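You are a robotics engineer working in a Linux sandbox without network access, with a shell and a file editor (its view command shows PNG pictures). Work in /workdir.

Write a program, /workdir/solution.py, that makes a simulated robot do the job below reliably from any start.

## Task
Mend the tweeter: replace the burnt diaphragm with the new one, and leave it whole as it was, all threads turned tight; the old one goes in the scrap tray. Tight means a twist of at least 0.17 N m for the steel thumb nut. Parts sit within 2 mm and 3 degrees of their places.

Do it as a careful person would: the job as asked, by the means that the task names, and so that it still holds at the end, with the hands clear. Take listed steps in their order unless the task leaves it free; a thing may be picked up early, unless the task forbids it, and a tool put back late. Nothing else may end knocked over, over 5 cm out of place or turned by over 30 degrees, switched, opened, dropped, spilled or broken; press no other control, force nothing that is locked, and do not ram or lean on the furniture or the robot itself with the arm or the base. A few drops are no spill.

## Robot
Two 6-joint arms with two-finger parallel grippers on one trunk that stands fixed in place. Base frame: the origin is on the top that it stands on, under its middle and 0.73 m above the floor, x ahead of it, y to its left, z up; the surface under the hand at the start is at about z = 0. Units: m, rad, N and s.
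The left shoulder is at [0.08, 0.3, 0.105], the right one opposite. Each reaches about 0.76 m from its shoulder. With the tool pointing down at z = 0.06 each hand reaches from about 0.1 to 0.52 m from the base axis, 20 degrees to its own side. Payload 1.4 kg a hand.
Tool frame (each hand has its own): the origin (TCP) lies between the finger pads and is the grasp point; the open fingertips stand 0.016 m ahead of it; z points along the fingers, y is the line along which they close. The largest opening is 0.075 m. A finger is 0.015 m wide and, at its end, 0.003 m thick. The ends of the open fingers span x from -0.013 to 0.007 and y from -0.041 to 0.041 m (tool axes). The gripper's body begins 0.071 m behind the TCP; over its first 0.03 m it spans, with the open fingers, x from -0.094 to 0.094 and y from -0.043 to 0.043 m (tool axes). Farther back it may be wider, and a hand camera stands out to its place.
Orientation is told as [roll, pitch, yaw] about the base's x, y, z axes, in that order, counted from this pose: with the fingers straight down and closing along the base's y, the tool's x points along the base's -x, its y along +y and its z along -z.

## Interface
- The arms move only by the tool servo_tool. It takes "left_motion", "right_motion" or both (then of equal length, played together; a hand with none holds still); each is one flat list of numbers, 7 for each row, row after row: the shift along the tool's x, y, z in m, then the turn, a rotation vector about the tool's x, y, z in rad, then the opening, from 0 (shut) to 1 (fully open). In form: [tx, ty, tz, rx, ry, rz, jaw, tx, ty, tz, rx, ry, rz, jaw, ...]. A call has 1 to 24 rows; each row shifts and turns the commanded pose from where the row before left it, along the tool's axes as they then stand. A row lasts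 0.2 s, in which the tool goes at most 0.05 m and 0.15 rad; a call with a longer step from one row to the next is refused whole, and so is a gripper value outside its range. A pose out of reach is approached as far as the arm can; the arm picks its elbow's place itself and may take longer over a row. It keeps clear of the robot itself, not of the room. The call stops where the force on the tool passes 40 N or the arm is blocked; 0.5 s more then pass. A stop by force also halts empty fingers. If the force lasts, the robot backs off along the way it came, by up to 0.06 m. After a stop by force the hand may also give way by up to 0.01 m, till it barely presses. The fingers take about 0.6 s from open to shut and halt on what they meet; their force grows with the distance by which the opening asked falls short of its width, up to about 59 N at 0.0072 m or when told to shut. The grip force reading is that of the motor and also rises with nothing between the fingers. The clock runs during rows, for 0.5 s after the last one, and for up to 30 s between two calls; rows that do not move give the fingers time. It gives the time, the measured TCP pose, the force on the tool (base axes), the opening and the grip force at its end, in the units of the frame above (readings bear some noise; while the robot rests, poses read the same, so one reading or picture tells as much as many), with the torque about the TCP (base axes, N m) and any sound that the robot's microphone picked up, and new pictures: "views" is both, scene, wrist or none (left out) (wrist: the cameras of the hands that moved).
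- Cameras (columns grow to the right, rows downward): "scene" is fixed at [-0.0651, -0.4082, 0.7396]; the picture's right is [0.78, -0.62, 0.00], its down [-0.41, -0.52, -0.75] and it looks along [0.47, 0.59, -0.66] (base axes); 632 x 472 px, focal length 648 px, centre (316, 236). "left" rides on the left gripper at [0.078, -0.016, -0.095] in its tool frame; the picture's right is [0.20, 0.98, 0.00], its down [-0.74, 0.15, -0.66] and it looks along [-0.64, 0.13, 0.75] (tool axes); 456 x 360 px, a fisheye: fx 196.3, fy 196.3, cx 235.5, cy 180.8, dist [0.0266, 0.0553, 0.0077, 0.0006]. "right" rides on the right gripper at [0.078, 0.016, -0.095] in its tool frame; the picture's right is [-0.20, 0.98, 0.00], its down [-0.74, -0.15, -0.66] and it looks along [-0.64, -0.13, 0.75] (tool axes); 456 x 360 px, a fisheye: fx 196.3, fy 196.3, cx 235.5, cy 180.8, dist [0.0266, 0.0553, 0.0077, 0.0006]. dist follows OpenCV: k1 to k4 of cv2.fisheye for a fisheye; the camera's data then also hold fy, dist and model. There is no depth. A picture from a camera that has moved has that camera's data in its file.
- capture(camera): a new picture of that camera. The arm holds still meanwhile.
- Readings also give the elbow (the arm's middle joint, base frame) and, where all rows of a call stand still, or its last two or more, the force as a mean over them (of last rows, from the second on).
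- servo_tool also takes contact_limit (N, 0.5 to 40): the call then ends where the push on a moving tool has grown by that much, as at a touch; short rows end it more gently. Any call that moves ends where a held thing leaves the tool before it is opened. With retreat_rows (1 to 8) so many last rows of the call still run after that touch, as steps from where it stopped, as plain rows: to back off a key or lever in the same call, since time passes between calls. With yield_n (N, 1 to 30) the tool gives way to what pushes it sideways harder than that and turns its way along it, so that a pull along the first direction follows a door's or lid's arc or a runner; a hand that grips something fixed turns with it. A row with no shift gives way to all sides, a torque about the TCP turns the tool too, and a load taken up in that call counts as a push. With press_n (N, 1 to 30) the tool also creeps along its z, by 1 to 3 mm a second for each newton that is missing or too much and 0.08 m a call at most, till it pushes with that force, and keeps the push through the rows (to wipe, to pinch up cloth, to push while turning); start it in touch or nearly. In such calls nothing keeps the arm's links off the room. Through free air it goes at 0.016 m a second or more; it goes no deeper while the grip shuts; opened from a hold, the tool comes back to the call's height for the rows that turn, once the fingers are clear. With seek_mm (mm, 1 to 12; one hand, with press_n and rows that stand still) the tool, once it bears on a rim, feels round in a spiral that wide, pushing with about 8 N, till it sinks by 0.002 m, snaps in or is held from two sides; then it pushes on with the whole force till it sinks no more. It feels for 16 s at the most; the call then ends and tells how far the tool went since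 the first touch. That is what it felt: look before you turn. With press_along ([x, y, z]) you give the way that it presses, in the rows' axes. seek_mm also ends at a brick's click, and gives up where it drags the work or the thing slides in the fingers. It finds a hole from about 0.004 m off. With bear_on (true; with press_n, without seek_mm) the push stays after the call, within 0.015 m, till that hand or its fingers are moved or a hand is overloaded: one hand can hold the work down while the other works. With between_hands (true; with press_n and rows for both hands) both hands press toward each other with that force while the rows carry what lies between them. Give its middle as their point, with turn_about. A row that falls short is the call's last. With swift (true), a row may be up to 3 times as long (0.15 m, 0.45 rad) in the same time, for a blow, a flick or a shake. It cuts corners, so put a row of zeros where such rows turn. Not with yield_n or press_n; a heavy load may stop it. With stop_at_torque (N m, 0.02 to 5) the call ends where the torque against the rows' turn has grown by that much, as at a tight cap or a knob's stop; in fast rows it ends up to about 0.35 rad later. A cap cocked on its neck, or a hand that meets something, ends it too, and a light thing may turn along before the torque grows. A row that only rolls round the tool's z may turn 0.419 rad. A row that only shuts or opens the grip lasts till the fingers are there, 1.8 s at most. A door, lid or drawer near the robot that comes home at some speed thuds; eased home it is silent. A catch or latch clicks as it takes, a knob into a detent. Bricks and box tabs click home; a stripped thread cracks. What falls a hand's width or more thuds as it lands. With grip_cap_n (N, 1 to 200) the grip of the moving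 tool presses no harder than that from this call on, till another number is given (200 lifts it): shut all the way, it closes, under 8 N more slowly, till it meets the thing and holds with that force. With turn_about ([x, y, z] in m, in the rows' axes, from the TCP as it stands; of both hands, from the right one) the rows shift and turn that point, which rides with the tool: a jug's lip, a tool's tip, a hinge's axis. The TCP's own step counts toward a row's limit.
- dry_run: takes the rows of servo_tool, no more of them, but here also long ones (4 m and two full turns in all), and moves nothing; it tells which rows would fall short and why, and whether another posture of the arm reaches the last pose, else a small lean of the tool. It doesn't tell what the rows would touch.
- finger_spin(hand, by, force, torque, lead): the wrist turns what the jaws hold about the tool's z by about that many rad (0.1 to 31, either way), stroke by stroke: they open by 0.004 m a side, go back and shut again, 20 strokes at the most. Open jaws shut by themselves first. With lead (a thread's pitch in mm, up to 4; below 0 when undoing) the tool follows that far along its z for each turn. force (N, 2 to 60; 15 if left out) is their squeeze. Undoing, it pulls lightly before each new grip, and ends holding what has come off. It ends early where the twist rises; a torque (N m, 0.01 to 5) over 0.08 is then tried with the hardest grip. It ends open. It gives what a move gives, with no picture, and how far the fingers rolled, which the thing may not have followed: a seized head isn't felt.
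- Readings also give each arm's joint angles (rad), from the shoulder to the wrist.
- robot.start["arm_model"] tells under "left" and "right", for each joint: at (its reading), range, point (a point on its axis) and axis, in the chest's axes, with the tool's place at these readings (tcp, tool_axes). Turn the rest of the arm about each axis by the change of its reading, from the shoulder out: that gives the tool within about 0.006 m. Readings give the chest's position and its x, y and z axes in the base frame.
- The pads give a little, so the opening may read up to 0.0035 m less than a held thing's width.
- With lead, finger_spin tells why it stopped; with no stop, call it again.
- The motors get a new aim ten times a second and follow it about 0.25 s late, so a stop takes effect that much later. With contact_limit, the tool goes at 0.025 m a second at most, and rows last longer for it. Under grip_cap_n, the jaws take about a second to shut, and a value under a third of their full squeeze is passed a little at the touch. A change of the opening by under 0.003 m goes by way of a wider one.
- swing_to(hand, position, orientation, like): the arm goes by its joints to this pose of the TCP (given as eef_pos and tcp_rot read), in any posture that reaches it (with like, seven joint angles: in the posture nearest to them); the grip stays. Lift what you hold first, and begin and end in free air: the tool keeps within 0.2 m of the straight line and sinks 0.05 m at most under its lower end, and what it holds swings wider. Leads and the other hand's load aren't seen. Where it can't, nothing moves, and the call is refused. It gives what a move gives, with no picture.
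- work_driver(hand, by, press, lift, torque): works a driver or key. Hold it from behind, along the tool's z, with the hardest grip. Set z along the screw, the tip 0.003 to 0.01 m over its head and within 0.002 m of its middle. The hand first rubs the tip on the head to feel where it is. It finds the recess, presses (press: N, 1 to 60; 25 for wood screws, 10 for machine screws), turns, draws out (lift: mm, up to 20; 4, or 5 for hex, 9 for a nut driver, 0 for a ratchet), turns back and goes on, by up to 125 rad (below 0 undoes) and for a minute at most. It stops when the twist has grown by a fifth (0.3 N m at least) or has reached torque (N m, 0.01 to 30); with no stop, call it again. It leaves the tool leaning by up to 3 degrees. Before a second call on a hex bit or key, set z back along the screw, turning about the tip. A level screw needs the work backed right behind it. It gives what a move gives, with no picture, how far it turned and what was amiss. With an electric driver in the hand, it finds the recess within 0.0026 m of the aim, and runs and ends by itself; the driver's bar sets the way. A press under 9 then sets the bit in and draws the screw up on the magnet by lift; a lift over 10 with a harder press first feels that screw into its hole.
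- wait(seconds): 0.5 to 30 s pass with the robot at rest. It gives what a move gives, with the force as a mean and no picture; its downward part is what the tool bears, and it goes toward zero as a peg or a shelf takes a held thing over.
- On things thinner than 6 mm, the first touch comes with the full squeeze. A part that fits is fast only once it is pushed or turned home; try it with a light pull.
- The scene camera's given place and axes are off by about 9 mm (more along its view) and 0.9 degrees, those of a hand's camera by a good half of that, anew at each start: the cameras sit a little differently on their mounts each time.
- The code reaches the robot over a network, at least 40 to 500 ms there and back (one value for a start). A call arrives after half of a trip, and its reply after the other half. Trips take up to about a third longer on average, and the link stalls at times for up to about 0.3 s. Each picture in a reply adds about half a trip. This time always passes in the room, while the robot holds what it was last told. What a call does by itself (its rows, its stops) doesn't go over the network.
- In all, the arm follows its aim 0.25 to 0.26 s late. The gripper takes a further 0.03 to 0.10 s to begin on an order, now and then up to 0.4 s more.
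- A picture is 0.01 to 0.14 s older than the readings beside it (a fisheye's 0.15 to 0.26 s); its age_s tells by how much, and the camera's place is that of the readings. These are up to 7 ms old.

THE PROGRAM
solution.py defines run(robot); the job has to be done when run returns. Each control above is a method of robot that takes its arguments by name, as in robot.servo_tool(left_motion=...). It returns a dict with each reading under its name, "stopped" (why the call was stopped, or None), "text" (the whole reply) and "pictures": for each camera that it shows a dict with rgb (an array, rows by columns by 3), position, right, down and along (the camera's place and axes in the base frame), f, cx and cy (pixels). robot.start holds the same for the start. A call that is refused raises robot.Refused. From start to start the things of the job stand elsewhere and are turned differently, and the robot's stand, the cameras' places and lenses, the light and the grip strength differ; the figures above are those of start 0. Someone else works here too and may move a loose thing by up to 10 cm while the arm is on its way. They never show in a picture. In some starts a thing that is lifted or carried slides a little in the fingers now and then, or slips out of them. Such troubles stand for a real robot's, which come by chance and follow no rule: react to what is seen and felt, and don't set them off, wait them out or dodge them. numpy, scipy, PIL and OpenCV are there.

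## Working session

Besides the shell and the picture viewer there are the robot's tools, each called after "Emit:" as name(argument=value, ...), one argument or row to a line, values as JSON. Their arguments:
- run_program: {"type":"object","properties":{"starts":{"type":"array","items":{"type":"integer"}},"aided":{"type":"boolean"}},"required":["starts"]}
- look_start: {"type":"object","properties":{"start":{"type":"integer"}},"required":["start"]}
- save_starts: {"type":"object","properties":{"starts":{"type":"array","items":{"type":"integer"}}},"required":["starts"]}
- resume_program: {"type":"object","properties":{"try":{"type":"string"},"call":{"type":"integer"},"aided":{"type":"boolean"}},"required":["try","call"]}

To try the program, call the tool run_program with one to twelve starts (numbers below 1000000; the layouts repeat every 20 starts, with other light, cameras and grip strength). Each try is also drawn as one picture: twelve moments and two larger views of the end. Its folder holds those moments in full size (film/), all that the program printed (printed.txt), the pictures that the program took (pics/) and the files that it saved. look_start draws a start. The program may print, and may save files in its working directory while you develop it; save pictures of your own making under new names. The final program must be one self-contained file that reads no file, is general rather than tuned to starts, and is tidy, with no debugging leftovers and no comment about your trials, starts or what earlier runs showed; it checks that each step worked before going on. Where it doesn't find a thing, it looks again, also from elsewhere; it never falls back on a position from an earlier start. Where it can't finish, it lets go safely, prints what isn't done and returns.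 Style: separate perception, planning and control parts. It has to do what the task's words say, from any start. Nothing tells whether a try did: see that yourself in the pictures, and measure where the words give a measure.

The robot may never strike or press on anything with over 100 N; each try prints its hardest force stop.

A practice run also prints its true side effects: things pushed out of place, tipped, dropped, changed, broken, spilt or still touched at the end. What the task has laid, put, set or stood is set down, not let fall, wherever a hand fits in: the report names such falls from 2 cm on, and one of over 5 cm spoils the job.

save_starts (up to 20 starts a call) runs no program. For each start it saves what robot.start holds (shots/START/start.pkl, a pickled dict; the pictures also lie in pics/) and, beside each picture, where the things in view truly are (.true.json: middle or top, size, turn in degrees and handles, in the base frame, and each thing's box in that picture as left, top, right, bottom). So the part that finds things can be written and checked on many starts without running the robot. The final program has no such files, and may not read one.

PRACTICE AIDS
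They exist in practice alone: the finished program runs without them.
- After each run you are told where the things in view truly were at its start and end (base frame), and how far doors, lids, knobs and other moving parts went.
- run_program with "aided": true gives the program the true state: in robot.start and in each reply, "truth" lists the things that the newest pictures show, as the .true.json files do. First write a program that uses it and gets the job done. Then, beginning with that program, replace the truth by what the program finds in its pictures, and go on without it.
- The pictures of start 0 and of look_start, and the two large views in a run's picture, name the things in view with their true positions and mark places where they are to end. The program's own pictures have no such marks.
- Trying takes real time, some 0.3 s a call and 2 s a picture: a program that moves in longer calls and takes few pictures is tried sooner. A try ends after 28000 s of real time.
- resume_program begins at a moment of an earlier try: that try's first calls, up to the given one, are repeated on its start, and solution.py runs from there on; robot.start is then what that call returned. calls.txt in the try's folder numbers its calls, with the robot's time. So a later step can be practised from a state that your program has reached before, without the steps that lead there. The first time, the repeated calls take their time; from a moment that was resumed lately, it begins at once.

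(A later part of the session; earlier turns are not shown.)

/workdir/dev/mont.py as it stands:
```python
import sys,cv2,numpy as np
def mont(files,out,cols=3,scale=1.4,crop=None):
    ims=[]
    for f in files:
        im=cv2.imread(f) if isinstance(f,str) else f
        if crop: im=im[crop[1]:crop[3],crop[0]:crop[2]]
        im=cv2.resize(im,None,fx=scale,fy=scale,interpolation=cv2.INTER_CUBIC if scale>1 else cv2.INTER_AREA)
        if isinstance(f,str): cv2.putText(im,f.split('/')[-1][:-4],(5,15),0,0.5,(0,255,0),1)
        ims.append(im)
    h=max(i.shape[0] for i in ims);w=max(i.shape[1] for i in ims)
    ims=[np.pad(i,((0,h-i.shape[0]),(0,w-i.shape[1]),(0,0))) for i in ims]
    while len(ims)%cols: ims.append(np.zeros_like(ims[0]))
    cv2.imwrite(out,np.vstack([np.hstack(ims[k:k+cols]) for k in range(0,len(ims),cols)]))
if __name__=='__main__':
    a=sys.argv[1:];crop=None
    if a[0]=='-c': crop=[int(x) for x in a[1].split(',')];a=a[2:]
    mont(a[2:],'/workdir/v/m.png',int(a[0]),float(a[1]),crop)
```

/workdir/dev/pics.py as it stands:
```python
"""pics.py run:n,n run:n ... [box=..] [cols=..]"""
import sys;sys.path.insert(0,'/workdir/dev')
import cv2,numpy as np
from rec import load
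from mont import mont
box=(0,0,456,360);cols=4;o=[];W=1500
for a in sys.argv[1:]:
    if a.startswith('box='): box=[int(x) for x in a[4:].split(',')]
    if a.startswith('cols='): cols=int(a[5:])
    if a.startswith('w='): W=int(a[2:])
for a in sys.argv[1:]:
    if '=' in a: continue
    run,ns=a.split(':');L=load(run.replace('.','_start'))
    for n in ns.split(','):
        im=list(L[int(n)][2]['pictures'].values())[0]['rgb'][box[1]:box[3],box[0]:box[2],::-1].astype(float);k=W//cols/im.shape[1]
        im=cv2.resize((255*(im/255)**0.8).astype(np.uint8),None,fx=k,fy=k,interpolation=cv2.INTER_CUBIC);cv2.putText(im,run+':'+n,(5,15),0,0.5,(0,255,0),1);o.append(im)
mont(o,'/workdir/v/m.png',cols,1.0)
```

```bash
cd /workdir && cat src/d_planning.py src/e_control.py
```

```text
# ---------------------------------------------------------------------------------------------
# Planning
# ---------------------------------------------------------------------------------------------

TIPPING_LEAN = -0.7


def grip_pose(kind, pose, yaw, lean):
    """The tool's pose for holding a thing that has the given pose; `yaw` counts in the world."""
    tips, depth = kind.grip
    hand = hand_pose((0, 0, 0), yaw - yaw_of(pose), lean) @ frame((0.002, 0, -depth))
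    return pose @ shifted(hand, UP * (tips - carry(hand, FINGERTIP * (1, 0, 1))[2]))


def waist_grip_pose(kind, pose, yaw, lean):
    """The tool's pose for holding a thing by its widest part with the very fingertips."""
    hand = hand_pose(carry(pose, UP * kind.waist), yaw, lean) @ frame((0.001, 0, -0.009))
    lowest = min(carry(hand, FINGER[:4] * (1, 0, 1))[:, 2]) - min(carry(pose, kind.points)[:, 2])
    return shifted(hand, UP * max(-lowest, 0))


def held_toppled(thing):
    """Whether a thing is held so askew that it cannot be set down the usual way."""
    return thing.local[2, 2] > -np.cos(0.65)


def loose_opening(kind):
    """The opening with which the fingers come and go."""
    return min(kind.width + 0.012, MAX_OPENING)


def clearance(hand, solids, points):
    """How far the hand's bodies stay from those points that rise above its fingertips."""
    higher = points[points[:, 2] > carry(hand, FINGERTIP * (1, 0, 1))[2] - 0.001]
    return min(solid.distance(carry(inverse(hand), higher)).min(initial=1.0) for solid in solids)


class Planner:
    """Chooses grips, resting places, lookouts and ways."""

    def __init__(self, scene):
        self.scene, self.calibration = scene, scene.calibration
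        self.linkage = scene.calibration.linkage

    def room(self, hand):
        """How far the joints are from their limits at this pose."""
        start = self.linkage.home.copy()
        start[0] = self.linkage.bearing(hand[:3, 3])
        return self.calibration.joints(hand, start)[1]

    def reachable(self, hand):
        """The pose with the fingers leaning outward as far as the arm needs to get there."""
        axis = np.cross(heading(self.linkage.bearing(hand[:3, 3])), UP)
        for _ in range(12):
            if self.room(hand) > 0.01:
                break
            hand = nudged(hand, np.r_[0, 0, 0, 0.05 * axis])
        return hand

    def yaw(self, hand):
        """The hand's heading, counted so that it runs on evenly over the wrist's range."""
        bearing = self.linkage.bearing(hand[:3, 3])
        return bearing + wrap(hand_yaw(hand) - bearing)

    def obstacles(self, ignoring):
        """Points on the things, on the arm's own stand, and on a fence behind the board."""
        stand = [circle(0.065, z, self.linkage.points[0][:2])[:, :3] for z in (0.05, 0.1, 0.15)]
        fence = [(BOARD_HALF[0] + 0.02 + 0.6 * z, y, z) for z in np.arange(0, 0.25, 0.03)
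                 for y in np.arange(-BOARD_HALF[1], BOARD_HALF[1], 0.03)]
        things = [thing.points for thing in self.scene.besides(ignoring)]
        return np.vstack(stand + things + [carry(self.scene.board, fence)])

    def best(self, choices, costs, opening, ignoring):
        """Of several choices, the one with the most room for hand and joints at the least cost.

        A choice is a tool pose, or several that all have to work; the first of them is given.
        """
        points, solids = self.obstacles(ignoring), fingers(opening) + [PALM, CAMERA]

        def ease(hand):
            swing = abs(self.yaw(hand) - self.linkage.bearing(hand[:3, 3]))
            return 100 * min(clearance(hand, solids, points), 0.012) - 0.1 * swing

        choices = [np.reshape(hands, (-1, 4, 4)) for hands in choices]
        scores = [min(map(ease, hands)) - cost for hands, cost in zip(choices, costs)]
        best, best_score = None, -np.inf
        for index in np.argsort(scores)[::-1]:
            if scores[index] < best_score:
                break
            room = min(self.room(shifted(hand, UP * height))
                       for hand in choices[index] for height in (0, 0.03))
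            score = scores[index] + 2 * min(room - 0.15, 0)
            if room > 0 and score > best_score:
                best, best_score = choices[index][0], score
        if best is None:
            raise Trouble("its place is out of reach")
        return best

    def yaws(self, pose):
        """Headings of the hand, in steps that include those of the studs."""
        first, step = yaw_of(self.scene.magnet.pose), np.pi / 12
        first += step * np.round((self.linkage.bearing(pose[:3, 3]) - first) / step)
        return first + step * np.arange(-7, 8)

    def grip(self, thing):
        """The tool's pose for taking a thing. The cover is taken so that two holes show."""
        kind, hands, costs = thing.kind, [], []
        if thing.toppled and kind is not COVER:
            return self.tipping_grip(thing)
        leans = kind.leans if thing.pose[2, 2] > 0.98 else (0.2, 0.4, 0.0, 0.6, -0.2, -0.4)
        for rank, lean in enumerate(leans):
            for yaw in self.yaws(thing.pose):
                askew = abs(wrap(yaw - yaw_of(thing.pose), STUD_ANGLES[1])) if kind is COVER else 0
                hand = grip_pose(kind, thing.pose, yaw, lean)
                if -0.5 < hand_lean(hand) < 0.7:
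                    hands.append(hand)
                    costs.append(0.2 * rank + askew + 3 * abs(hand[2, 1]))
        return self.best(hands, costs, loose_opening(kind), thing)

    def landing(self, thing, place, alike=False):
        """The pose in which a held thing comes to a place; if `alike`, turned by thirds only."""
        in_hand = hand_yaw(thing.carrier.pose) - yaw_of(thing.pose)
        yaws = yaw_of(place) + STUD_ANGLES if alike else self.yaws(place) - in_hand
        hands = [upright(*place[:3, 3], yaw) @ inverse(thing.local) for yaw in yaws]
        return self.best(hands, np.zeros(len(hands)), loose_opening(thing.kind), thing) @ thing.local

    def free_places(self, thing, step):
        """Places on the board within easy reach, and the room that a thing would have at each."""
        scene, kind = self.scene, thing.kind
        x, y = (np.arange(-half, half, step) for half in BOARD_HALF - kind.radius - 0.02)
        places = carry(scene.board, [(a, b, 0) for a in x for b in y])
        stretch = apart(places, self.linkage.points[0])
        places = places[(stretch > 0.2) & (stretch < 0.42)]
        return places, np.min([apart(places, other.middle) - other.kind.radius - kind.radius
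                               - (0.015 if other.kind in (NEW, MAGNET) else 0)
                               for other in scene.besides(thing)], axis=0)

    def parking(self, thing):
        """The pose in which a held thing is set down, near the tweeter and with room round it."""
        if held_toppled(thing):
            return self.tipping_place(thing)
        places, room = self.free_places(thing, 0.01)
        cost = apart(places, self.scene.magnet.foot) + 10 * np.maximum(0.035 - room, 0)
        return self.landing(thing, upright(*places[cost.argmin()]))

    def tipping_grip(self, thing):
        """The tool's pose for taking a toppled thing, if possible leaning so that it can be turned up."""
        kind, axis, hands, costs = thing.kind, thing.pose[:3, 2], [], []
        on_head = axis[2] < -0.6
        ways = np.arange(4) * np.pi / 2 if kind is NUT else np.array([0, np.pi])
        for yaw in self.yaws(thing.pose) if on_head else np.arctan2(axis[1], axis[0]) + ways:
            for lean in TIPPING_LEAN + np.arange(9) * 0.15:
                useful = lean < TIPPING_LEAN + 0.2 and (on_head or heading(yaw) @ axis > 0.5)
                hands.append(waist_grip_pose(kind, thing.pose, yaw, lean))
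                costs.append(lean - TIPPING_LEAN if useful else 0.6 + 0.5 * abs(lean - 0.2))
        return self.best(hands, costs, loose_opening(kind), thing)

    def tipping_place(self, thing):
        """The pose in which a toppled thing is put down: turned up by a quarter where the grip
        allows it, and placed so that the next grip will allow it."""
        kind = thing.kind

        def held(lean, yaw=0.0, place=np.zeros(3)):
            return resting(kind, (hand_pose(place, yaw, lean) @ thing.local)[:3, :3], place)

        def quarters(lean):
            return np.arccos(np.clip(held(lean)[2, 2], -1, 1)) / (np.pi / 2)

        def cost(lean):
            askew, heel = abs(wrap(quarters(lean), 1)), carry(held(lean) @ inverse(thing.local), HEEL)
            return (round(quarters(lean)) + askew + 0.02 * abs(lean - 0.2)
                    + 3 * (askew > 0.25) + 9 * (heel[2] < 0.005))

        lean = min(np.arange(TIPPING_LEAN, 0.81, 0.05), key=cost)
        left, axis = round(quarters(lean)), held(lean)[:3, 2]
        own = np.arctan2(axis[1], axis[0]) if left == 1 else 0.0
        places, room = self.free_places(thing, 0.035)
        choices, costs = [], []
        for place in places[room > min(0.035, room.max() - 0.01)]:
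            for turned in (1.45, -1.45, 1.7, -1.7) if left else (0, 0.6, -0.6, 1.2, -1.2):
                yaw = self.linkage.bearing(place) + turned
                pose = held(lean, yaw - own, place)
                following = waist_grip_pose(kind, pose, yaw, TIPPING_LEAN if left else kind.leans[0])
                choices.append([pose @ inverse(thing.local), following])
                costs.append(apart(place, thing.foot))
        return self.best(choices, costs, loose_opening(kind), thing) @ thing.local

    def into_tray(self, thing, tray):
        """The tool's pose for laying a thing in the tray, leaning as little as the reach allows."""
        floor, hands, costs = shifted(tray.pose, UP * (TRAY_WALL + 0.0015)), [], []
        for lean in np.arange(0.15, 0.9, 0.1):
            for yaw in self.yaws(floor)[3:-3]:
                hands.append(grip_pose(thing.kind, floor, yaw, lean))
                costs.append(lean)
        return self.best(hands, costs, thing.kind.width + 0.012, thing)

    def route(self, start, goal, load):
        """Tool poses that lead up, across over everything, and down to the goal."""
        hanging = FINGER[:4]
        if load:
            hanging = np.vstack([hanging, carry(load.local, load.kind.points)])
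        sweep = 0.09 + 0.07 * max(abs(hand_lean(start)), abs(hand_lean(goal))) ** 2
        others = [(thing.foot, thing.kind.radius + sweep, thing.points[:, 2].max())
                  for thing in self.scene.besides(load)]
        turned = self.yaw(goal) - self.yaw(start)
        step = gap(nudged(goal, np.r_[0, 0, 0, 0, 0, -turned]), start)
        count = int(max(norm(step[:3]) / 0.03, (abs(turned) + norm(step[3:])) / 0.14)) + 1
        poses = [nudged(nudged(start, step * share), np.r_[0, 0, 0, 0, 0, turned * share])
                 for share in np.linspace(0, 1, count + 1)]
        margin = 0.012 + max([0] + [thing.kind.height for thing in self.scene.things if thing.lost])
        lifts = []
        for pose in poses:
            level = max([BOARD_TOP + COVER.height] + [top for foot, reach, top in others
                                                      if apart(foot, pose[:3, 3]) < reach])
            lifts.append(max(level + margin - carry(pose, hanging)[:, 2].min(), 0))
        lifts = ndimage.maximum_filter1d(lifts, 3)
        return [self.reachable(shifted(pose, UP * lift)) for pose, lift in zip(poses, lifts)] + [goal]

    def stroke_range(self, nut):
        """The headings between which the hand can turn a nut."""
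        ends = []
        for way in (-1, 1):
            yaw = self.linkage.bearing(nut.foot)
            while self.room(shifted(grip_pose(NUT, nut.pose, yaw + way * 0.05, NUT.leans[0]),
                                    UP * 0.012)) > 0.03:
                yaw += way * 0.05
            ends.append(yaw)
        return ends

    def overviews(self):
        """Tool poses from which the camera sees the bench in front of the robot."""
        return [hand_pose((0.24, 0.2, 0.19), -0.4, 0.3), hand_pose((0.27, 0.08, 0.19), -0.7, 0.3),
                hand_pose((0.28, 0.26, 0.18), 0.2, 0.25), hand_pose((0.33, -0.02, 0.17), -0.9, 0.45)]

    def survey(self):
        """Tool poses round the tweeter, varied enough to teach the calibration."""
        stations = (((-0.02, 0.12, 0.135), 0.0), ((-0.02, 0.1, 0.13), 0.9), ((-0.04, 0.2, 0.12), 0.3),
                    ((-0.02, 0.04, 0.125), 0.7), ((-0.02, 0.03, 0.125), -0.7),
                    ((-0.02, 0.05, 0.125), -2.0), ((-0.06, 0.15, 0.085), -1.2))
        return [hand_pose(self.scene.magnet.foot + offset, yaw, 0.1) for offset, yaw in stations]

    def lookouts(self, place):
        """Tool poses for seeking a thing: first round the place where it was, then farther off."""
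        bearing = self.linkage.bearing(place)
        height = 0.16 if apart(place, self.scene.magnet.foot) < 0.12 else 0.14
        near = [hand_pose(np.r_[place[:2], height] - 0.02 * heading(bearing + turned),
                          bearing + turned, 0.25) for turned in (0, 1.3, -1.3)]
        return [hand for hand in near if self.room(hand) > 0] + self.overviews()

    def closeups(self, thing):
        """Two tool poses that give the camera a near and free view of a thing from different sides."""
        place, others = thing.middle, self.scene.besides(thing)
        points, solids = self.obstacles(thing), fingers(MAX_OPENING) + [PALM, CAMERA]
        height = max([place[2] + 0.085] + [other.points[:, 2].max() + 0.035 for other in others
                                           if apart(other.middle, place) < other.kind.radius + 0.08])
        options = []
        for yaw in self.yaws(thing.pose):
            hand = self.reachable(hand_pose(np.r_[place[:2], height] + 0.02 * heading(yaw), yaw, 0.1))
            eye = (hand @ self.calibration.mount())[:3, 3]
            hidden = np.min([other.depth(eye, thing.points) for other in others], 0) < 0.95
            if self.room(hand) > 0 and clearance(hand, solids, points) > 0.01:
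                swing = abs(yaw - self.linkage.bearing(place))
                options.append((yaw, 3 * hidden.mean() + 0.2 * swing ** 2 + 1 + hand[2, 2], hand))
        pairs = [(0.7 * abs(second[0] - first[0] - 1.8) + first[1] + second[1], [first[2], second[2]])
                 for first in options for second in options if second[0] > first[0] + 0.5]
        return min(pairs, key=lambda pair: pair[0], default=(0, []))[1]


# ---------------------------------------------------------------------------------------------
# Control
# ---------------------------------------------------------------------------------------------

class Arm:
    """Moves the left arm. All poses are true ones; the calibration turns them into readings."""

    def __init__(self, robot, calibration):
        self.robot, self.calibration, self.linkage = robot, calibration, calibration.linkage
        self.load = None
        self.note(robot.start)
        self.command, self.asked = self.read, MAX_OPENING

    def note(self, reply):
        axes = Rotation.from_euler("xyz", reply["left_tcp_rot"]).as_matrix() @ TOOL_DOWN
        self.read = frame(reply["left_eef_pos"], axes)
        told = np.array(reply["left_joint angles"])[self.linkage.used]
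        self.joints = self.linkage.solve(self.read, told)[0]
        self.opening, self.grip_force = reply["left_opening"], reply["left_grip_force"]
        self.torque = reply["left_ft_torque"][2]
        self.refresh()

    def refresh(self):
        self.pose = self.calibration.tool(self.joints)

    @property
    def aim(self):
        """Where the tool would be if it followed its command exactly."""
        return self.calibration.tool(self.linkage.solve(self.command, self.joints)[0])

    def holds(self, kind):
        return self.grip_force > 5 and abs(self.opening - kind.width) < 0.005

    def play(self, steps, **options):
        """Plays steps of a pose, or None to stand still, and an opening. Tells why it stopped."""
        limit = 0.44 if options.get("swift") else 0.149
        joints, command, rows = self.joints, self.command, []
        for pose, opening in steps:
            goal = command
            if pose is not None:
                joints, room = self.calibration.joints(pose, joints)
                if room < -0.008:
                    raise Trouble("the way leads out of the arm's reach")
                goal = self.linkage.chain(joints)[0]
            for following in between(command, goal, 0.049, limit):
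                step, command = inverse(command) @ following, following
                rows.append(np.r_[step[:3, 3], turn_vector(step[:3, :3]), opening / MAX_OPENING])
        self.command, self.asked = command, steps[-1][1]
        for first in range(0, len(rows), 24):
            try:
                reply = self.robot.servo_tool(
                    left_motion=np.ravel(rows[first:first + 24]).tolist(), **options)
            except self.robot.Refused as refusal:
                self.command = self.read
                raise Trouble(f"the arm refused to move: {refusal}") from refusal
            self.note(reply)
            if reply["stopped"] or "out of reach" in reply["text"]:
                self.command = self.read
                return reply["stopped"] or "out of reach"
        return None

    def move(self, *poses, pace=0.03, opening=None):
        """Takes the command through poses; a new opening is taken up after the first of them."""
        steps, start, asked = [], self.aim, self.asked
        for pose in poses:
            steps += [(step, asked) for step in between(start, pose, pace, 0.14)]
            start, asked = pose, opening or asked
        stopped = self.play(steps + [(None, asked)])
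        if self.load and not self.holds(self.load.kind):
            raise Trouble("it slipped from the fingers")
        if stopped:
            raise Trouble("the arm was stopped on its way")

    def approach(self, target, pace=0.01):
        """Moves the command by what the tool lacks to the target, which makes up for its sag."""
        self.move(nudged(self.aim, gap(target, self.pose)), pace=pace)

    def descend(self, target, heights):
        """Lowers the tool in steps above a pose, always making up for most of what it is off.

        It never turns back on the way, so the joints' friction keeps its sense.
        """
        above = self.pose[2, 3] - target[2, 3]
        for height in heights:
            off = gap(shifted(target, UP * above), self.pose)
            off[2] = min(off[2] * 0.7, (above - height) / 2) / 0.7
            self.move(shifted(nudged(self.aim, 0.7 * off), UP * (height - above)), pace=0.006)
            above = height

    def settle(self, target, tolerance=0.001):
        """Brings the tool itself, not only its command, to the target."""
        for _ in range(3):
            error = gap(target, self.pose)
            if norm(error[:2]) < tolerance and abs(error[2]) < 0.0012 and norm(error[3:]) < 0.015:
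                break
            self.approach(target)

    def set_fingers(self, opening):
        self.play([(None, opening)] * 2)

    def lower(self):
        """Lowers the tool straight down till it touches something."""
        self.play([(shifted(self.aim, UP * (0.01 - self.aim[2, 3])), self.asked)], contact_limit=10)

    def picture(self):
        picture = self.robot.capture(camera="left")["pictures"]["left"]
        return View(picture, self.opening, self.calibration.mount())

    def stow_other_arm(self):
        """Draws the idle right hand back and aside."""
        self.robot.servo_tool(right_motion=[0.03, -0.012, -0.008, 0, 0, 0, 1] * 4)
```

```bash
cd /workdir && cat src/f_job.py
```

```text
# ---------------------------------------------------------------------------------------------
# The job
# ---------------------------------------------------------------------------------------------

LIGHT_SQUEEZE = 0.0035
FIRM_SQUEEZE = 0.007
TIGHT_STOP = 0.38
MOST_STEPS = 70
MOST_MISHAPS_IN_A_ROW = 8
SEAT_LEADS = {NEW: POLE_HEIGHT, CAP: 0.006, COVER: 0.016, NUT: 0.0065}
SEAT_TOLERANCES = {NEW: 0.0015, CAP: 0.0015, COVER: 0.0018, NUT: 0.0025}
SEARCH_PATTERN = [np.zeros(3)] * 3 + [0.0012 * heading(sixths * np.pi / 3)
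                                      for sixths in (0, 3, 1, 4, 2, 5)]


class Job:
    """Does the repair with the left hand, looking and checking as it goes."""

    def __init__(self, robot):
        calibration = Calibration(robot.start)
        self.arm, self.scene = Arm(robot, calibration), Scene(calibration)
        self.planner = Planner(self.scene)
        self.parts, self.done = [], set()

    # Looking

    def look(self, **options):
        view = self.arm.picture()
        self.scene.observe(view, self.arm.joints, **options)
        self.arm.refresh()
        return view

    def look_from(self, hand):
        self.travel(hand, MAX_OPENING)
        return self.look()

    def travel(self, goal, opening=None):
        arm = self.arm
        sag = UP * max(arm.aim[2, 3] - arm.pose[2, 3], 0)
        route = self.planner.route(arm.pose, goal, arm.load)
        arm.move(*[shifted(pose, sag) for pose in route], opening=opening)

    def survey(self):
        """Finds the board and the tweeter, and learns the arm's errors, and lists the parts."""
        arm, scene = self.arm, self.scene
        arm.stow_other_arm()
        for lookout in self.planner.overviews():
            arm.move(shifted(arm.aim, UP * max(0.15 - arm.aim[2, 3], 0)), lookout)
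            view = arm.picture()
            if ((scene.board is not None or scene.find_board(view, arm.joints))
                    and scene.find_tweeter(view, arm.joints)):
                break
        else:
            raise Trouble("the tweeter is not in sight")
        arm.refresh()
        cover, cap, burnt = (scene.add(kind, scene.seat(kind), scene.magnet)
                             for kind in (COVER, CAP, BURNT))
        nuts = [scene.add(NUT, scene.seat(NUT, stud), scene.magnet) for stud in range(3)]
        for station in self.planner.survey():
            self.travel(station)
            view = self.look(windows=(14, 8, 4, 2.5, 2), tips=True)
            if apart(view.eye, scene.magnet.foot) < 0.14:
                scene.find_studs(view)
        if len(scene.stud_turns) < 3:
            raise Trouble("the thumb nuts are not in sight")
        new, scene.tray = (scene.add(kind, scene.magnet.pose) for kind in (NEW, TRAY))
        new.lost = scene.tray.lost = True
        self.parts = [burnt, new, cap, cover] + nuts

    def seek(self, thing):
        """Looks for a thing from here and from one lookout after another; then beside the board too.

        What seems to be a loose part is only believed once two close views bear it out.
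        """
        scene, lookouts, tried = self.scene, self.planner.lookouts(thing.middle), []
        for lookout, margin in [(None, 0)] + [(hand, m) for m in (0, 0.06) for hand in lookouts]:
            view = self.look() if lookout is None else self.look_from(lookout)
            if scene.find(view, thing, self.arm.joints):
                thing.lost = False
                return
            for guess in scene.guesses(view, thing, margin)[:3] if thing in self.parts else []:
                if any(norm(guess.foot - place) < 0.015 for place in tried):
                    continue
                tried.append(guess.foot)
                views = [self.look_from(hand) for hand in self.planner.closeups(guess)]
                pose = scene.identify(views, guess) if views else None
                if pose is not None:
                    thing.put(pose)
                    thing.lost = False
                    return
        raise Trouble(f"the {thing.kind.name} is not in sight")

    def spot(self, thing, reach=0.008):
        """Corrects the place of a thing from a new picture."""
        scene, view = self.scene, self.look()
        if thing.carrier is scene.magnet:
            agree, sought = view.tweeter_support
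            if sought > 30 and agree < 0.3 * sought:
                scene.magnet.lost = True
                raise Trouble("the tweeter is not where it was")
            return
        pose = scene.locate(view, thing, min(reach, 0.005) if thing.astray else reach)
        if pose is not None:
            thing.put(pose)
        elif not thing.astray:
            thing.lost = True
            raise Trouble(f"the {thing.kind.name} is not where it was")

    def sits(self, thing, seat):
        """Whether a new picture shows the thing well centred in its seat."""
        scene = self.scene
        thing.put(seat, scene.magnet)
        view = self.look()
        pose = scene.gauge(view, thing, seat[2, 3]) if thing.kind is NUT else scene.locate(view, thing)
        return pose is not None and apart(pose[:3, 3], thing.foot) < SEAT_TOLERANCES[thing.kind]

    # Taking and setting down

    def reach_for(self, thing, hand=None):
        """Brings the open fingers round a thing, watching that it stays where it is."""
        arm, kind = self.arm, thing.kind
        grip = inverse(thing.pose) @ (self.planner.grip(thing) if hand is None else hand)
        above = kind.height - kind.grip[0] + 0.005
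        self.travel(shifted(thing.pose @ grip, UP * (above + 0.015)), loose_opening(kind))
        self.spot(thing, 0.015)
        arm.approach(shifted(thing.pose @ grip, UP * (above + 0.005)))
        self.spot(thing)
        arm.descend(thing.pose @ grip, (above, 0.005, 0.0))
        if not thing.toppled:
            self.spot(thing)
        arm.settle(thing.pose @ grip, 0.0012)

    def take(self, thing):
        """Grips a thing, learns how it lies in the hand, and lifts it clear."""
        arm, kind = self.arm, thing.kind
        self.reach_for(thing)
        arm.set_fingers(kind.width - (FIRM_SQUEEZE if kind is COVER else LIGHT_SQUEEZE))
        if not arm.holds(kind):
            raise Trouble("the fingers did not meet it")
        if not thing.toppled:
            self.spot(thing, 0.005)
        on_studs = kind is COVER and apart(thing.foot, self.scene.magnet.foot) < 0.02
        thing.put(thing.pose, arm)
        arm.load, start = thing, arm.pose
        for height in (0.006, 0.014, 0.028) if on_studs else (0.014,):
            arm.approach(shifted(start, UP * height), pace=0.006)

    def check_grip(self, thing):
        """Looks how the held thing lies in the fingers. Tells whether it is as it was taken."""
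        pose = self.scene.in_hand(self.look(), thing, self.arm.pose)
        if pose is None:
            return False
        change = gap(pose, thing.pose)
        steady = norm(change[:3]) < 0.002 and norm(change[3:5]) < 0.05
        if thing.kind is COVER or not steady:
            thing.put(pose, self.arm)
        return steady

    def let_go(self, pose, carrier=None):
        """Opens the fingers and rises from the thing, which is left in the given pose."""
        arm, thing = self.arm, self.arm.load
        arm.load = None
        thing.put(pose, carrier)
        arm.set_fingers(loose_opening(thing.kind))
        arm.approach(shifted(arm.pose, UP * (thing.kind.height - thing.kind.grip[0] + 0.012)))

    def press(self, hand, depth, pace=0.005):
        """Lowers the command till it lies `depth` below the given pose of the tool."""
        aim = nudged(self.arm.aim, gap(hand, self.arm.pose))
        aim[2, 3] = hand[2, 3] - depth
        self.arm.move(aim, pace=pace)

    def set_down(self, thing):
        """Puts the held thing on a free place of the board."""
        place, toppled = self.planner.parking(thing), held_toppled(thing)
        self.travel(shifted(place, UP * 0.015) @ inverse(thing.local))
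        if not toppled:
            self.check_grip(thing)
        self.press(place @ inverse(thing.local), 0.002)
        self.let_go(shifted(place, np.r_[(thing.foot - place[:3, 3])[:2], 0]))
        if toppled:
            thing.lost = True
            self.travel(self.planner.lookouts(thing.middle)[0])
        else:
            self.spot(thing)

    def insert(self, thing, seat):
        """Brings the held thing down into a seat that guides it over the last of the way."""
        arm, magnet, lead = self.arm, self.scene.magnet, SEAT_LEADS[thing.kind]
        clear = BOARD_TOP + STUD_TOP + 0.01 - seat[2, 3]
        seat = inverse(magnet.pose) @ seat

        def hand(offset=0.0):
            return shifted(magnet.pose @ seat, offset) @ inverse(thing.local)

        def lacking():
            return arm.pose[2, 3] - hand()[2, 3]

        def check_grip():
            if not self.check_grip(thing):
                raise Trouble("it has slid in the fingers")

        self.travel(hand(UP * (clear + 0.006)))
        check_grip()
        if clear > lead + 0.02:
            arm.descend(hand(), (clear - 0.002, lead + 0.018))
        for count, offset in enumerate(SEARCH_PATTERN):
            arm.approach(hand(offset + UP * (lead + 0.012)))
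            if count == 0 or thing.kind is not NUT:
                check_grip()
            arm.descend(hand(offset), lead + np.array([0.008, 0.005, 0.002, -0.004]))
            if lacking() > lead - 0.0025:
                arm.move(shifted(arm.aim, -UP * 0.002))
            if lacking() < lead - 0.0025:
                break
            if thing.kind is NUT:
                # Standing on the stud's end, the nut is at a known height: a picture tells the rest.
                pose = self.scene.gauge(self.look(), thing, BOARD_TOP + STUD_TOP)
                if pose is None:
                    raise Trouble("it has slid in the fingers")
                thing.put(pose, arm)
        else:
            raise Trouble("it does not find its seat")
        enough = 0.002 if thing.kind is NUT else 0.0013
        for _ in range(5):
            if lacking() > 0.008:
                arm.descend(hand(), (0.007,))
            arm.move(shifted(arm.aim, -UP * (lacking() + 0.001)), pace=0.004)
            for _ in range(2):
                if lacking() > enough:
                    self.wiggle()
            if lacking() <= enough:
                return
            arm.approach(hand(UP * 0.011))
            self.check_grip(thing)
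        raise Trouble("it does not go down into its seat")

    def wiggle(self):
        """Works the held thing round and to and fro, a little beyond the joints' friction."""
        middle = self.arm.aim
        outward = heading(self.planner.linkage.bearing(middle[:3, 3]))
        self.arm.move(*[nudged(middle, np.r_[0.004 * np.sin(phase) * outward
                                             + 0.0025 * np.cos(phase) * np.cross(UP, outward),
                                             0.02 * np.sin(2 * phase) * UP])
                        for phase in np.arange(12) * np.pi / 6], middle)

    # Turning the nuts

    def stroke(self, nut, start, end, squeeze, press=0.0, **options):
        """Takes a new grip at one heading and turns the nut to another. Tells why it stopped."""
        arm, loose, shut = self.arm, loose_opening(NUT), NUT.width - squeeze

        def arc(first, last, pace, rise, opening):
            shares = np.linspace(0, 1, int(np.ceil(abs(last - first) / pace)) + 1)[1:]
            return [(shifted(grip_pose(NUT, nut.pose, first + (last - first) * share, NUT.leans[0]),
                             UP * rise(share)), opening) for share in shares]

        yaw = self.planner.yaw(arm.aim)
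        steps = [(grip_pose(NUT, nut.pose, yaw, NUT.leans[0]), arm.asked), (None, loose)]
        steps += arc(yaw, start, 0.42, lambda share: 0, loose) + [(None, loose), (None, shut)]
        travel = THREAD_PITCH * (end - start) / (2 * np.pi)
        if options:
            arm.play(steps, swift=True)
            stopped = arm.play(arc(start, end, 0.1, lambda share: travel * share - press, shut),
                               **options)
        else:
            stopped = arm.play(steps + arc(start, end, 0.42, lambda share: travel * share - press,
                                           shut), swift=True)
        if not arm.holds(NUT):
            raise Trouble("the fingers did not meet it")
        lowest = self.scene.seat(NUT)[2, 3]
        height = np.clip(nut.foot[2] + travel, lowest, lowest + THREAD_LENGTH)
        nut.put(upright(*nut.foot[:2], height), self.scene.magnet)
        return stopped

    def comes_off(self, nut):
        """Pulls lightly on the gripped nut. Tells whether it follows."""
        arm, start, aim = self.arm, self.arm.pose, self.arm.aim
        arm.move(shifted(aim, UP * 0.016), pace=0.005)
        if arm.pose[2, 3] - start[2, 3] < 0.0075 or not arm.holds(NUT):
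            return False
        nut.put(arm.pose @ inverse(start) @ nut.pose, arm)
        arm.load = nut
        return True

    def reach_for_nut(self, nut):
        bearing = self.planner.linkage.bearing(nut.foot)
        self.reach_for(nut, grip_pose(NUT, nut.pose, bearing, NUT.leans[0]))

    def unscrew(self, nut):
        """Turns a nut up its stud till it follows a pull."""
        self.reach_for_nut(nut)
        self.arm.set_fingers(NUT.width - LIGHT_SQUEEZE)
        low, high = self.planner.stroke_range(nut)
        top = self.scene.seat(NUT)[2, 3] + THREAD_LENGTH
        for _ in range(24):
            if nut.foot[2] > top - 0.3 * THREAD_PITCH and self.comes_off(nut):
                return
            self.stroke(nut, low, high, LIGHT_SQUEEZE)
        raise Trouble("it does not come off its stud")

    def run_down(self, nut):
        """Spins a nut from the start of its thread till it is nearly down."""
        low, high = self.planner.stroke_range(nut)
        nearly = self.scene.seat(NUT)[2, 3] + 0.15 * THREAD_PITCH
        while (left := 2 * np.pi * (nut.foot[2] - nearly) / THREAD_PITCH) > 1:
            self.stroke(nut, high, max(low, high - left), LIGHT_SQUEEZE, press=0.003)

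    def tighten(self, nut):
        """Turns a nut on till a firm stroke is stopped, and the next one is stopped at once."""
        start, resisted = np.mean(self.planner.stroke_range(nut)) + 1.15, False
        for _ in range(24):
            stopped = self.stroke(nut, start, start - 2.3, FIRM_SQUEEZE, press=0.002,
                                  stop_at_torque=TIGHT_STOP)
            slid = not stopped and self.arm.torque > 0.3
            halted = bool(stopped) and "torque" in stopped
            if resisted and (slid or halted and start - self.planner.yaw(self.arm.pose) < 1.0):
                return
            resisted = slid or halted
        raise Trouble("it does not get tight")

    # The steps of the repair

    def put_aside(self, thing):
        self.done.discard(thing)
        if thing.kind is NUT and thing.carrier is self.scene.magnet:
            self.unscrew(thing)
        else:
            self.take(thing)
        self.set_down(thing)

    def scrap(self, thing):
        arm, tray = self.arm, self.scene.tray
        if thing.carrier is not tray:
            self.take(thing)
            self.travel(shifted(self.planner.into_tray(thing, tray), UP * 0.04))
            self.spot(tray, 0.015)
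            hand = self.planner.into_tray(thing, tray)
            arm.approach(shifted(hand, UP * 0.035))
            self.press(hand, 0.001, pace=0.007)
            self.let_go(thing.pose)
            thing.lost = True
            self.seek(thing)
        if thing.carrier is not tray:
            raise Trouble("it does not lie in the tray")
        self.done.add(thing)

    def put_in(self, thing):
        """Lays a part in its seat, or, if it is there, makes sure that it still sits well."""
        kind, scene = thing.kind, self.scene
        if thing.carrier is scene.magnet:
            self.travel((self.planner.closeups(thing) or self.planner.lookouts(thing.foot))[0])
            seat = thing.pose
        else:
            self.take(thing)
            seat = self.planner.landing(thing, scene.seat(kind), alike=kind is COVER)
            self.insert(thing, seat)
            self.let_go(thing.pose, scene.magnet)
        if not self.sits(thing, upright(*scene.seat(kind)[:3, 3], yaw_of(seat))):
            raise Trouble("it does not sit in its place")
        self.done.add(thing)

    def screw_on(self, nut):
        arm, scene = self.arm, self.scene
        if nut.carrier is scene.magnet:
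            self.reach_for_nut(nut)
        else:
            self.take(nut)
            start = shifted(scene.seat(NUT, scene.free_studs(nut)[0]), UP * THREAD_LENGTH)
            start = inverse(scene.magnet.pose) @ self.planner.landing(nut, start)
            self.insert(nut, scene.magnet.pose @ start)
            view, start = self.look(), scene.magnet.pose @ start
            seen = scene.gauge(view, nut, start[2, 3])
            if seen is None or apart(seen[:3, 3], start[:3, 3]) > 0.0025:
                raise Trouble("it is not on its stud")
            arm.load = None
            nut.put(start, scene.magnet)
            arm.set_fingers(loose_opening(NUT))
            self.run_down(nut)
        self.tighten(nut)
        arm.load, seat = nut, upright(*nut.foot[:2], scene.seat(NUT)[2, 3])
        self.let_go(seat, scene.magnet)
        if not self.sits(nut, seat):
            raise Trouble("it is not down on the cover")
        self.done.add(nut)

    # The order of the steps

    def next_step(self):
        """The step that is due and the thing it is for, or None when all is done.

        The parts are listed from the bottom up. Before the lowest one that is not done is seen to,
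        whatever sits above it or lies astray is put aside.
        """
        scene = self.scene
        if self.arm.load:
            return self.set_down, self.arm.load
        for thing in [scene.magnet] + scene.things:
            if thing.lost:
                return self.seek, thing
        for index, part in enumerate(self.parts):
            if part not in self.done:
                for other in reversed(self.parts[index:]):
                    if other.astray or other.carrier is scene.magnet and other.kind is not part.kind:
                        return self.put_aside, other
                return {BURNT: self.scrap, NUT: self.screw_on}.get(part.kind, self.put_in), part
        return None

    def recover(self, thing):
        """After a mishap a part is sought anew unless it is still held, and the one below checked."""
        arm = self.arm
        if thing.kind in (CAP, COVER):
            self.done.discard(self.parts[self.parts.index(thing) - 1])
        if arm.load and arm.holds(thing.kind):
            return
        if arm.load:
            thing.put(upright(*thing.foot[:2], BOARD_TOP))
        arm.load, thing.lost = None, True
        arm.set_fingers(max(arm.asked, loose_opening(thing.kind)))

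    def mend(self):
        self.survey()
        mishaps = 0
        for _ in range(MOST_STEPS):
            if (due := self.next_step()) is None:
                return
            step, thing = due
            try:
                step(thing)
                if step not in (self.seek, self.set_down):
                    mishaps = 0
            except Trouble as trouble:
                print(f"{thing.kind.name}: {trouble}")
                self.recover(thing)
                mishaps += 1
                if mishaps == MOST_MISHAPS_IN_A_ROW:
                    raise
        raise Trouble("too many steps had to be done again")

    def withdraw(self):
        """Leaves the hand empty, open and clear of the things."""
        arm = self.arm
        if arm.load:
            arm.lower()
            self.let_go(arm.load.pose)
        if self.scene.magnet:
            self.travel(self.planner.overviews()[0], MAX_OPENING)

    def undone(self):
        """What is still wanting, in words."""
        wanted = {BURNT: "in the scrap tray", NUT: "screwed on tight"}
        return [f"the {part.kind.name} is not {wanted.get(part.kind, 'in its place')}"
                for part in self.parts if part not in self.done]


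def run(robot):
    job = Job(robot)
    try:
        job.mend()
        print("The tweeter is mended.")
    except Exception as trouble:
        print(f"Given up: {trouble}. Not done: {'; '.join(job.undone()) or 'the whole repair'}.")
    try:
        job.withdraw()
    except Trouble as trouble:
        print(f"The hand could not be drawn clear: {trouble}.")
```

```bash
cd /workdir && python3 dev/pics.py 016.74:248,252,254,256,260,264 cols=3 w=1500; python3 dev/audit.py 016 2>&1 | cut -c1-200 | tail -30
```

```text
start72 dia[0.0,-1.0,7.0,0] cov[0.0,0.0,20.0,0] cap[1.0,0.0,16.0,0] | 19/3:35 18/3:34 18/3:36 g55 desc 2 2 3 1 2 2 wig 0 rec 0 #433 t1024 cpu105
start73 dia[1.0,0.0,7.0,0] cov[0.0,0.0,20.0,0] cap[1.0,0.0,16.0,0] | 22/3:34 20/6:34 19/3:36 g43 desc 2 2 3 2 2 1 wig 0 rec 0 #391 t785 cpu66
start74 dia[-1.0,0.0,7.0,0] cov[-55.0,151.0,-16.0,180] cap[0.0,-1.0,16.0,0] | g desc 0 2 2 0 wig 0 rec 0 #369 t684 cpu98
start75 dia[0.0,0.0,7.0,0] cov[-1.0,0.0,20.0,0] cap[0.0,-1.0,16.0,0] | 19/3:31 -/3/3:32 22/3:38 g53 desc 2 2 3 2 2 0 2 wig 0 rec 0 #450 t892 cpu72
start76 dia[1.0,0.0,7.0,0] cov[0.0,0.0,20.0,0] cap[1.0,0.0,16.0,0] | -/8/3:33 22/3:36 21/4:34 g39 desc 2 2 3 0 1 2 1 wig 3 rec 0 #676 t1429 cpu261
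start77 dia[0.0,-1.0,7.0,0] cov[0.0,0.0,20.0,0] cap[0.0,-1.0,16.0,0] | -/16/6:35 21/6:33 21/3:33 g44 desc 2 2 3 0 3 0 4 3 1 2 wig 2 rec 0 #515 t994 cpu103
start78 dia[0.0,-1.0,7.0,0] cov[1.0,0.0,20.0,0] cap[0.0,0.0,16.0,0] | 23/3:35 -/3:31 21/4:34 g41 desc 2 2 3 1 0 2 1 wig 0 rec 0 #394 t814 cpu80
start79 dia[0.0,-1.0,7.0,0] cov[-1.0,-1.0,20.0,0] cap[0.0,0.0,16.0,0] | -/-/5/3:38 20/4:32 -/3/3:34 g51 desc 2 2 3 2 2 2 wig 3 rec 0 #404 t814 cpu68
start80 dia[0.0,0.0,7.0,0] cov[0.0,0.0,20.0,0] cap[0.0,1.0,16.0,0] | -/6/3:36 20/3:33 19/3:35 g58 desc 2 2 3 2 2 2 wig 0 rec 0 #395 t819 cpu69
start81 dia[0.0,-1.0,7.0,0] cov[0.0,-1.0,20.0,0] cap[0.0,0.0,16.0,0] | 20/5:35 21/3:36 -/3/3:33 g57 desc 2 3 3 2 2 3 wig 0 rec 0 #409 t820 cpu69
start82 dia[0.0,0.0,7.0,0] cov[0.0,0.0,20.0,0] cap[0.0,-1.0,16.0,0] | 19/5:33 21/6:34 21/3:35 g52 desc 2 2 3 2 1 3 wig 0 rec 0 #397 t812 cpu68
start83 dia[0.0,0.0,7.0,0] cov[0.0,0.0,20.0,0] cap[0.0,0.0,16.0,0] | -/6/3:35 19/3:32 -/3:32 g43 desc 2 2 3 3 2 2 wig 1 rec 0 #399 t906 cpu69
```

View /workdir/v/m.png

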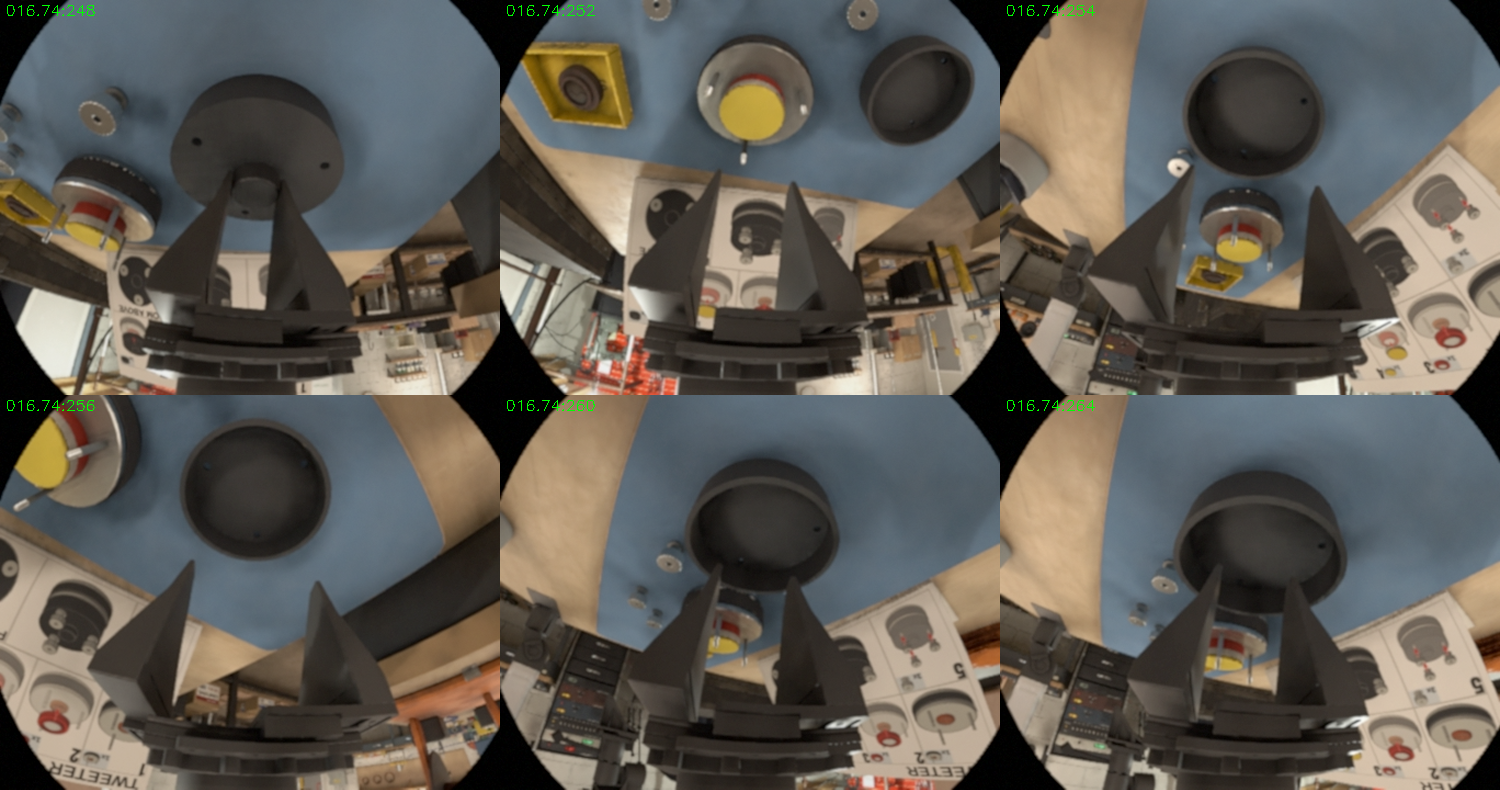

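```bash
cd /workdir && grep -n -E '^(==|!!|@|END|#[0-9]+ (STOP|ident|found|sits|no close|taken))' runs/016_start76/sum.txt | cut -d: -f2- | cut -c1-170 | head -120
```

```text
#22 ident new diaphragm guess 305 264 11 0.91 axis -0.00 -0.00 1.00 e[0.3 -0.1 0.3] z11
#25 found scrap tray 391 -121 23 0.95 e[0.1 -1.7 -0.1] z11
== #25 t41 put_aside thumb nut at 344 52 76
== #54 t127 put_aside thumb nut at 342 126 76
== #83 t213 put_aside thumb nut at 407 91 76
== #120 t316 put_aside rear cover at 364 89 47
#134 taken o0.0292 g42.2 yaw0.03 e[-0.6 0.2 0.1] z75 dy-0.0
== #140 t339 put_aside damper cap at 365 89 59
#154 taken o0.0548 g18.4 yaw0.03 e[0.6 -0.4 -0.0] z72
== #160 t362 scrap burnt diaphragm at 365 89 47
#172 taken o0.0553 g15.3 yaw0.04 e[-0.8 -1.2 -0.0] z56
#179 found burnt diaphragm 391 -119 24 0.00 e[2.0 -1.7 -0.2] z15
== #179 t386 put_in new diaphragm at 305 265 11
#190 taken o0.0551 g14.9 yaw-0.23 e[-0.4 0.0 -0.8] z20
#205 sits True e[0.0 0.0 0.0] z47
== #205 t416 put_in damper cap at 245 -63 11
#216 taken o0.0546 g18.1 yaw-1.02 e[-0.1 0.4 0.5] z21
#235 sits True e[-1.0 0.0 -0.3] z59
== #235 t455 put_in rear cover at 432 239 11
#249 taken o0.0291 g41.0 yaw-0.23 e[-0.3 0.4 0.2] z19 dy-0.1
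#265 sits True e[1.0 -0.0 0.0] z47 dy-0.1
== #265 t491 screw_on thumb nut at 256 39 11
!! #267 thumb nut: the thumb nut is not where it was 
#273 ident thumb nut guess 384 55 76 0.02 NONE e[87.7 62.2 64.4] z11
#277 ident thumb nut guess 387 126 76 0.05 NONE e[133.5 -9.3 64.4] z11
#281 ident thumb nut guess 240 -49 11 1.20 axis -0.81 -0.59 0.00 e[1.4 0.3 -0.7] z11 TILT180
== #281 t548 put_aside thumb nut at 253 -44 23
!! #293 thumb nut: it slipped from the fingers 
#299 ident thumb nut guess 239 -53 11 1.21 axis 0.16 0.99 0.00 e[0.0 -0.4 -0.7] z11 TILT180
== #299 t580 put_aside thumb nut at 239 -67 23
#308 taken o0.024 g19.9 yaw-1.73 e[1.3 -2.3 0.3] z21 TILT179
#318 ident thumb nut guess 256 206 11 1.17 axis -0.38 -0.92 0.00 e[0.7 1.4 -0.7] z11 TILT180
== #318 t622 put_aside thumb nut at 261 220 23
#327 taken o0.024 g20.0 yaw-0.39 e[3.8 5.1 -0.5] z20 TILT179
#328 STOP stopped in row 10 (left hand): the held thing left the tool; the commanded pose is now the measured one
!! #328 thumb nut: it slipped from the fingers 
#334 ident thumb nut guess 276 280 11 1.19 axis -0.59 0.81 0.00 e[0.5 -1.2 -0.7] z11 TILT180
== #334 t655 put_aside thumb nut at 281 269 23
#342 STOP stopped in row 2 (left hand): the arm was blocked (forearm on something outside); the commanded pose is now the measured one
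!! #342 thumb nut: the arm was stopped on its way 
#349 ident thumb nut guess 276 281 11 1.21 axis -0.71 0.71 0.00 e[0.8 -1.3 -0.7] z11 TILT180
== #349 t690 put_aside thumb nut at 283 270 23
#358 taken o0.0241 g20.5 yaw-0.79 e[2.3 -0.6 -0.8] z21 TILT179
#368 ident thumb nut guess 290 276 11 1.15 axis -0.52 0.85 0.00 e[0.0 -1.4 -0.7] z11 TILT180
== #368 t733 put_aside thumb nut at 294 264 23
#377 STOP stopped in row 3 (left hand): the arm was blocked (forearm on something outside); the commanded pose is now the measured one
!! #377 thumb nut: the arm was stopped on its way 
#384 ident thumb nut guess 288 279 11 1.16 axis -0.71 0.71 0.00 e[0.8 -1.0 -0.7] z11 TILT180
== #384 t770 put_aside thumb nut at 297 266 23
#393 taken o0.0237 g15.5 yaw-0.79 e[2.5 -1.0 0.0] z21 TILT180
#403 ident thumb nut guess 288 277 11 1.16 axis -0.71 0.71 0.00 e[1.2 -1.1 -0.7] z11 TILT180
== #403 t812 put_aside thumb nut at 297 267 23
#412 taken o0.0241 g20.8 yaw-0.79 e[1.9 -1.5 0.0] z19 TILT180
#422 ident thumb nut guess 288 279 11 1.14 axis -0.16 -0.99 0.00 e[0.0 1.5 -0.7] z11 TILT180
== #422 t853 put_aside thumb nut at 288 292 23
!! #434 thumb nut: it slipped from the fingers 
#440 ident thumb nut guess 284 276 11 1.14 axis -0.00 -1.00 0.00 e[0.5 1.1 -0.7] z11 TILT180
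== #440 t885 put_aside thumb nut at 286 291 23
!! #451 thumb nut: the fingers did not meet it 
#457 ident thumb nut guess 285 276 11 1.15 axis -0.71 0.71 0.00 e[0.5 -1.6 -0.7] z11 TILT180
== #457 t917 put_aside thumb nut at 296 268 23
#466 taken o0.0241 g19.8 yaw-0.78 e[2.9 -1.5 -0.1] z21 TILT179
#467 STOP stopped in row 7 (left hand): the held thing left the tool; the commanded pose is now the measured one
!! #467 thumb nut: it slipped from the fingers 
#473 ident thumb nut guess 285 279 11 1.17 axis -0.71 0.71 0.00 e[0.9 -1.4 -0.7] z11 TILT180
== #473 t949 put_aside thumb nut at 293 269 23
#482 taken o0.0236 g12.9 yaw2.36 e[-1.3 0.4 0.3] z22 TILT180
#493 ident thumb nut guess 327 277 11 1.31 axis 0.99 -0.16 0.00 e[-1.4 0.1 1.3] z5 TILT76
== #493 t998 put_aside thumb nut at 310 280 23
#502 taken o0.0236 g20.1 yaw-0.16 e[0.1 0.8 0.9] z14 TILT77
#512 ident thumb nut guess 288 279 11 1.32 axis 0.31 0.95 0.00 e[0.6 -1.5 1.3] z5 TILT76
== #512 t1041 put_aside thumb nut at 285 264 23
#521 taken o0.0237 g20.1 yaw1.26 e[-0.3 -0.6 0.9] z11 TILT77
#522 STOP stopped in row 3 (left hand): the arm was blocked; the commanded pose is now the measured one
!! #522 thumb nut: the arm was stopped on its way 
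#533 ident thumb nut guess 303 240 11 0.66 axis 0.00 0.00 1.00 e[0.4 0.1 -0.6] z11
== #533 t1088 screw_on thumb nut at 295 240 11
#544 taken o0.0239 g15.9 yaw-0.23 e[0.2 -1.1 -0.7] z21
#582 sits True e[-0.0 -0.1 -0.6] z76 yaw-138
== #582 t1206 screw_on thumb nut at 298 -10 11
#594 taken o0.0243 g19.2 yaw-1.28 e[1.6 -1.0 0.1] z19
#630 sits True e[-0.4 0.3 -0.6] z76 yaw-102
== #630 t1317 screw_on thumb nut at 253 130 11
#643 taken o0.0243 g19.7 yaw-0.23 e[0.7 0.1 -0.6] z23
#675 sits True e[0.4 -0.2 -0.6] z76 yaw118
!! #675 The tweeter is mended. 
END #676 t1429 cpu261
```

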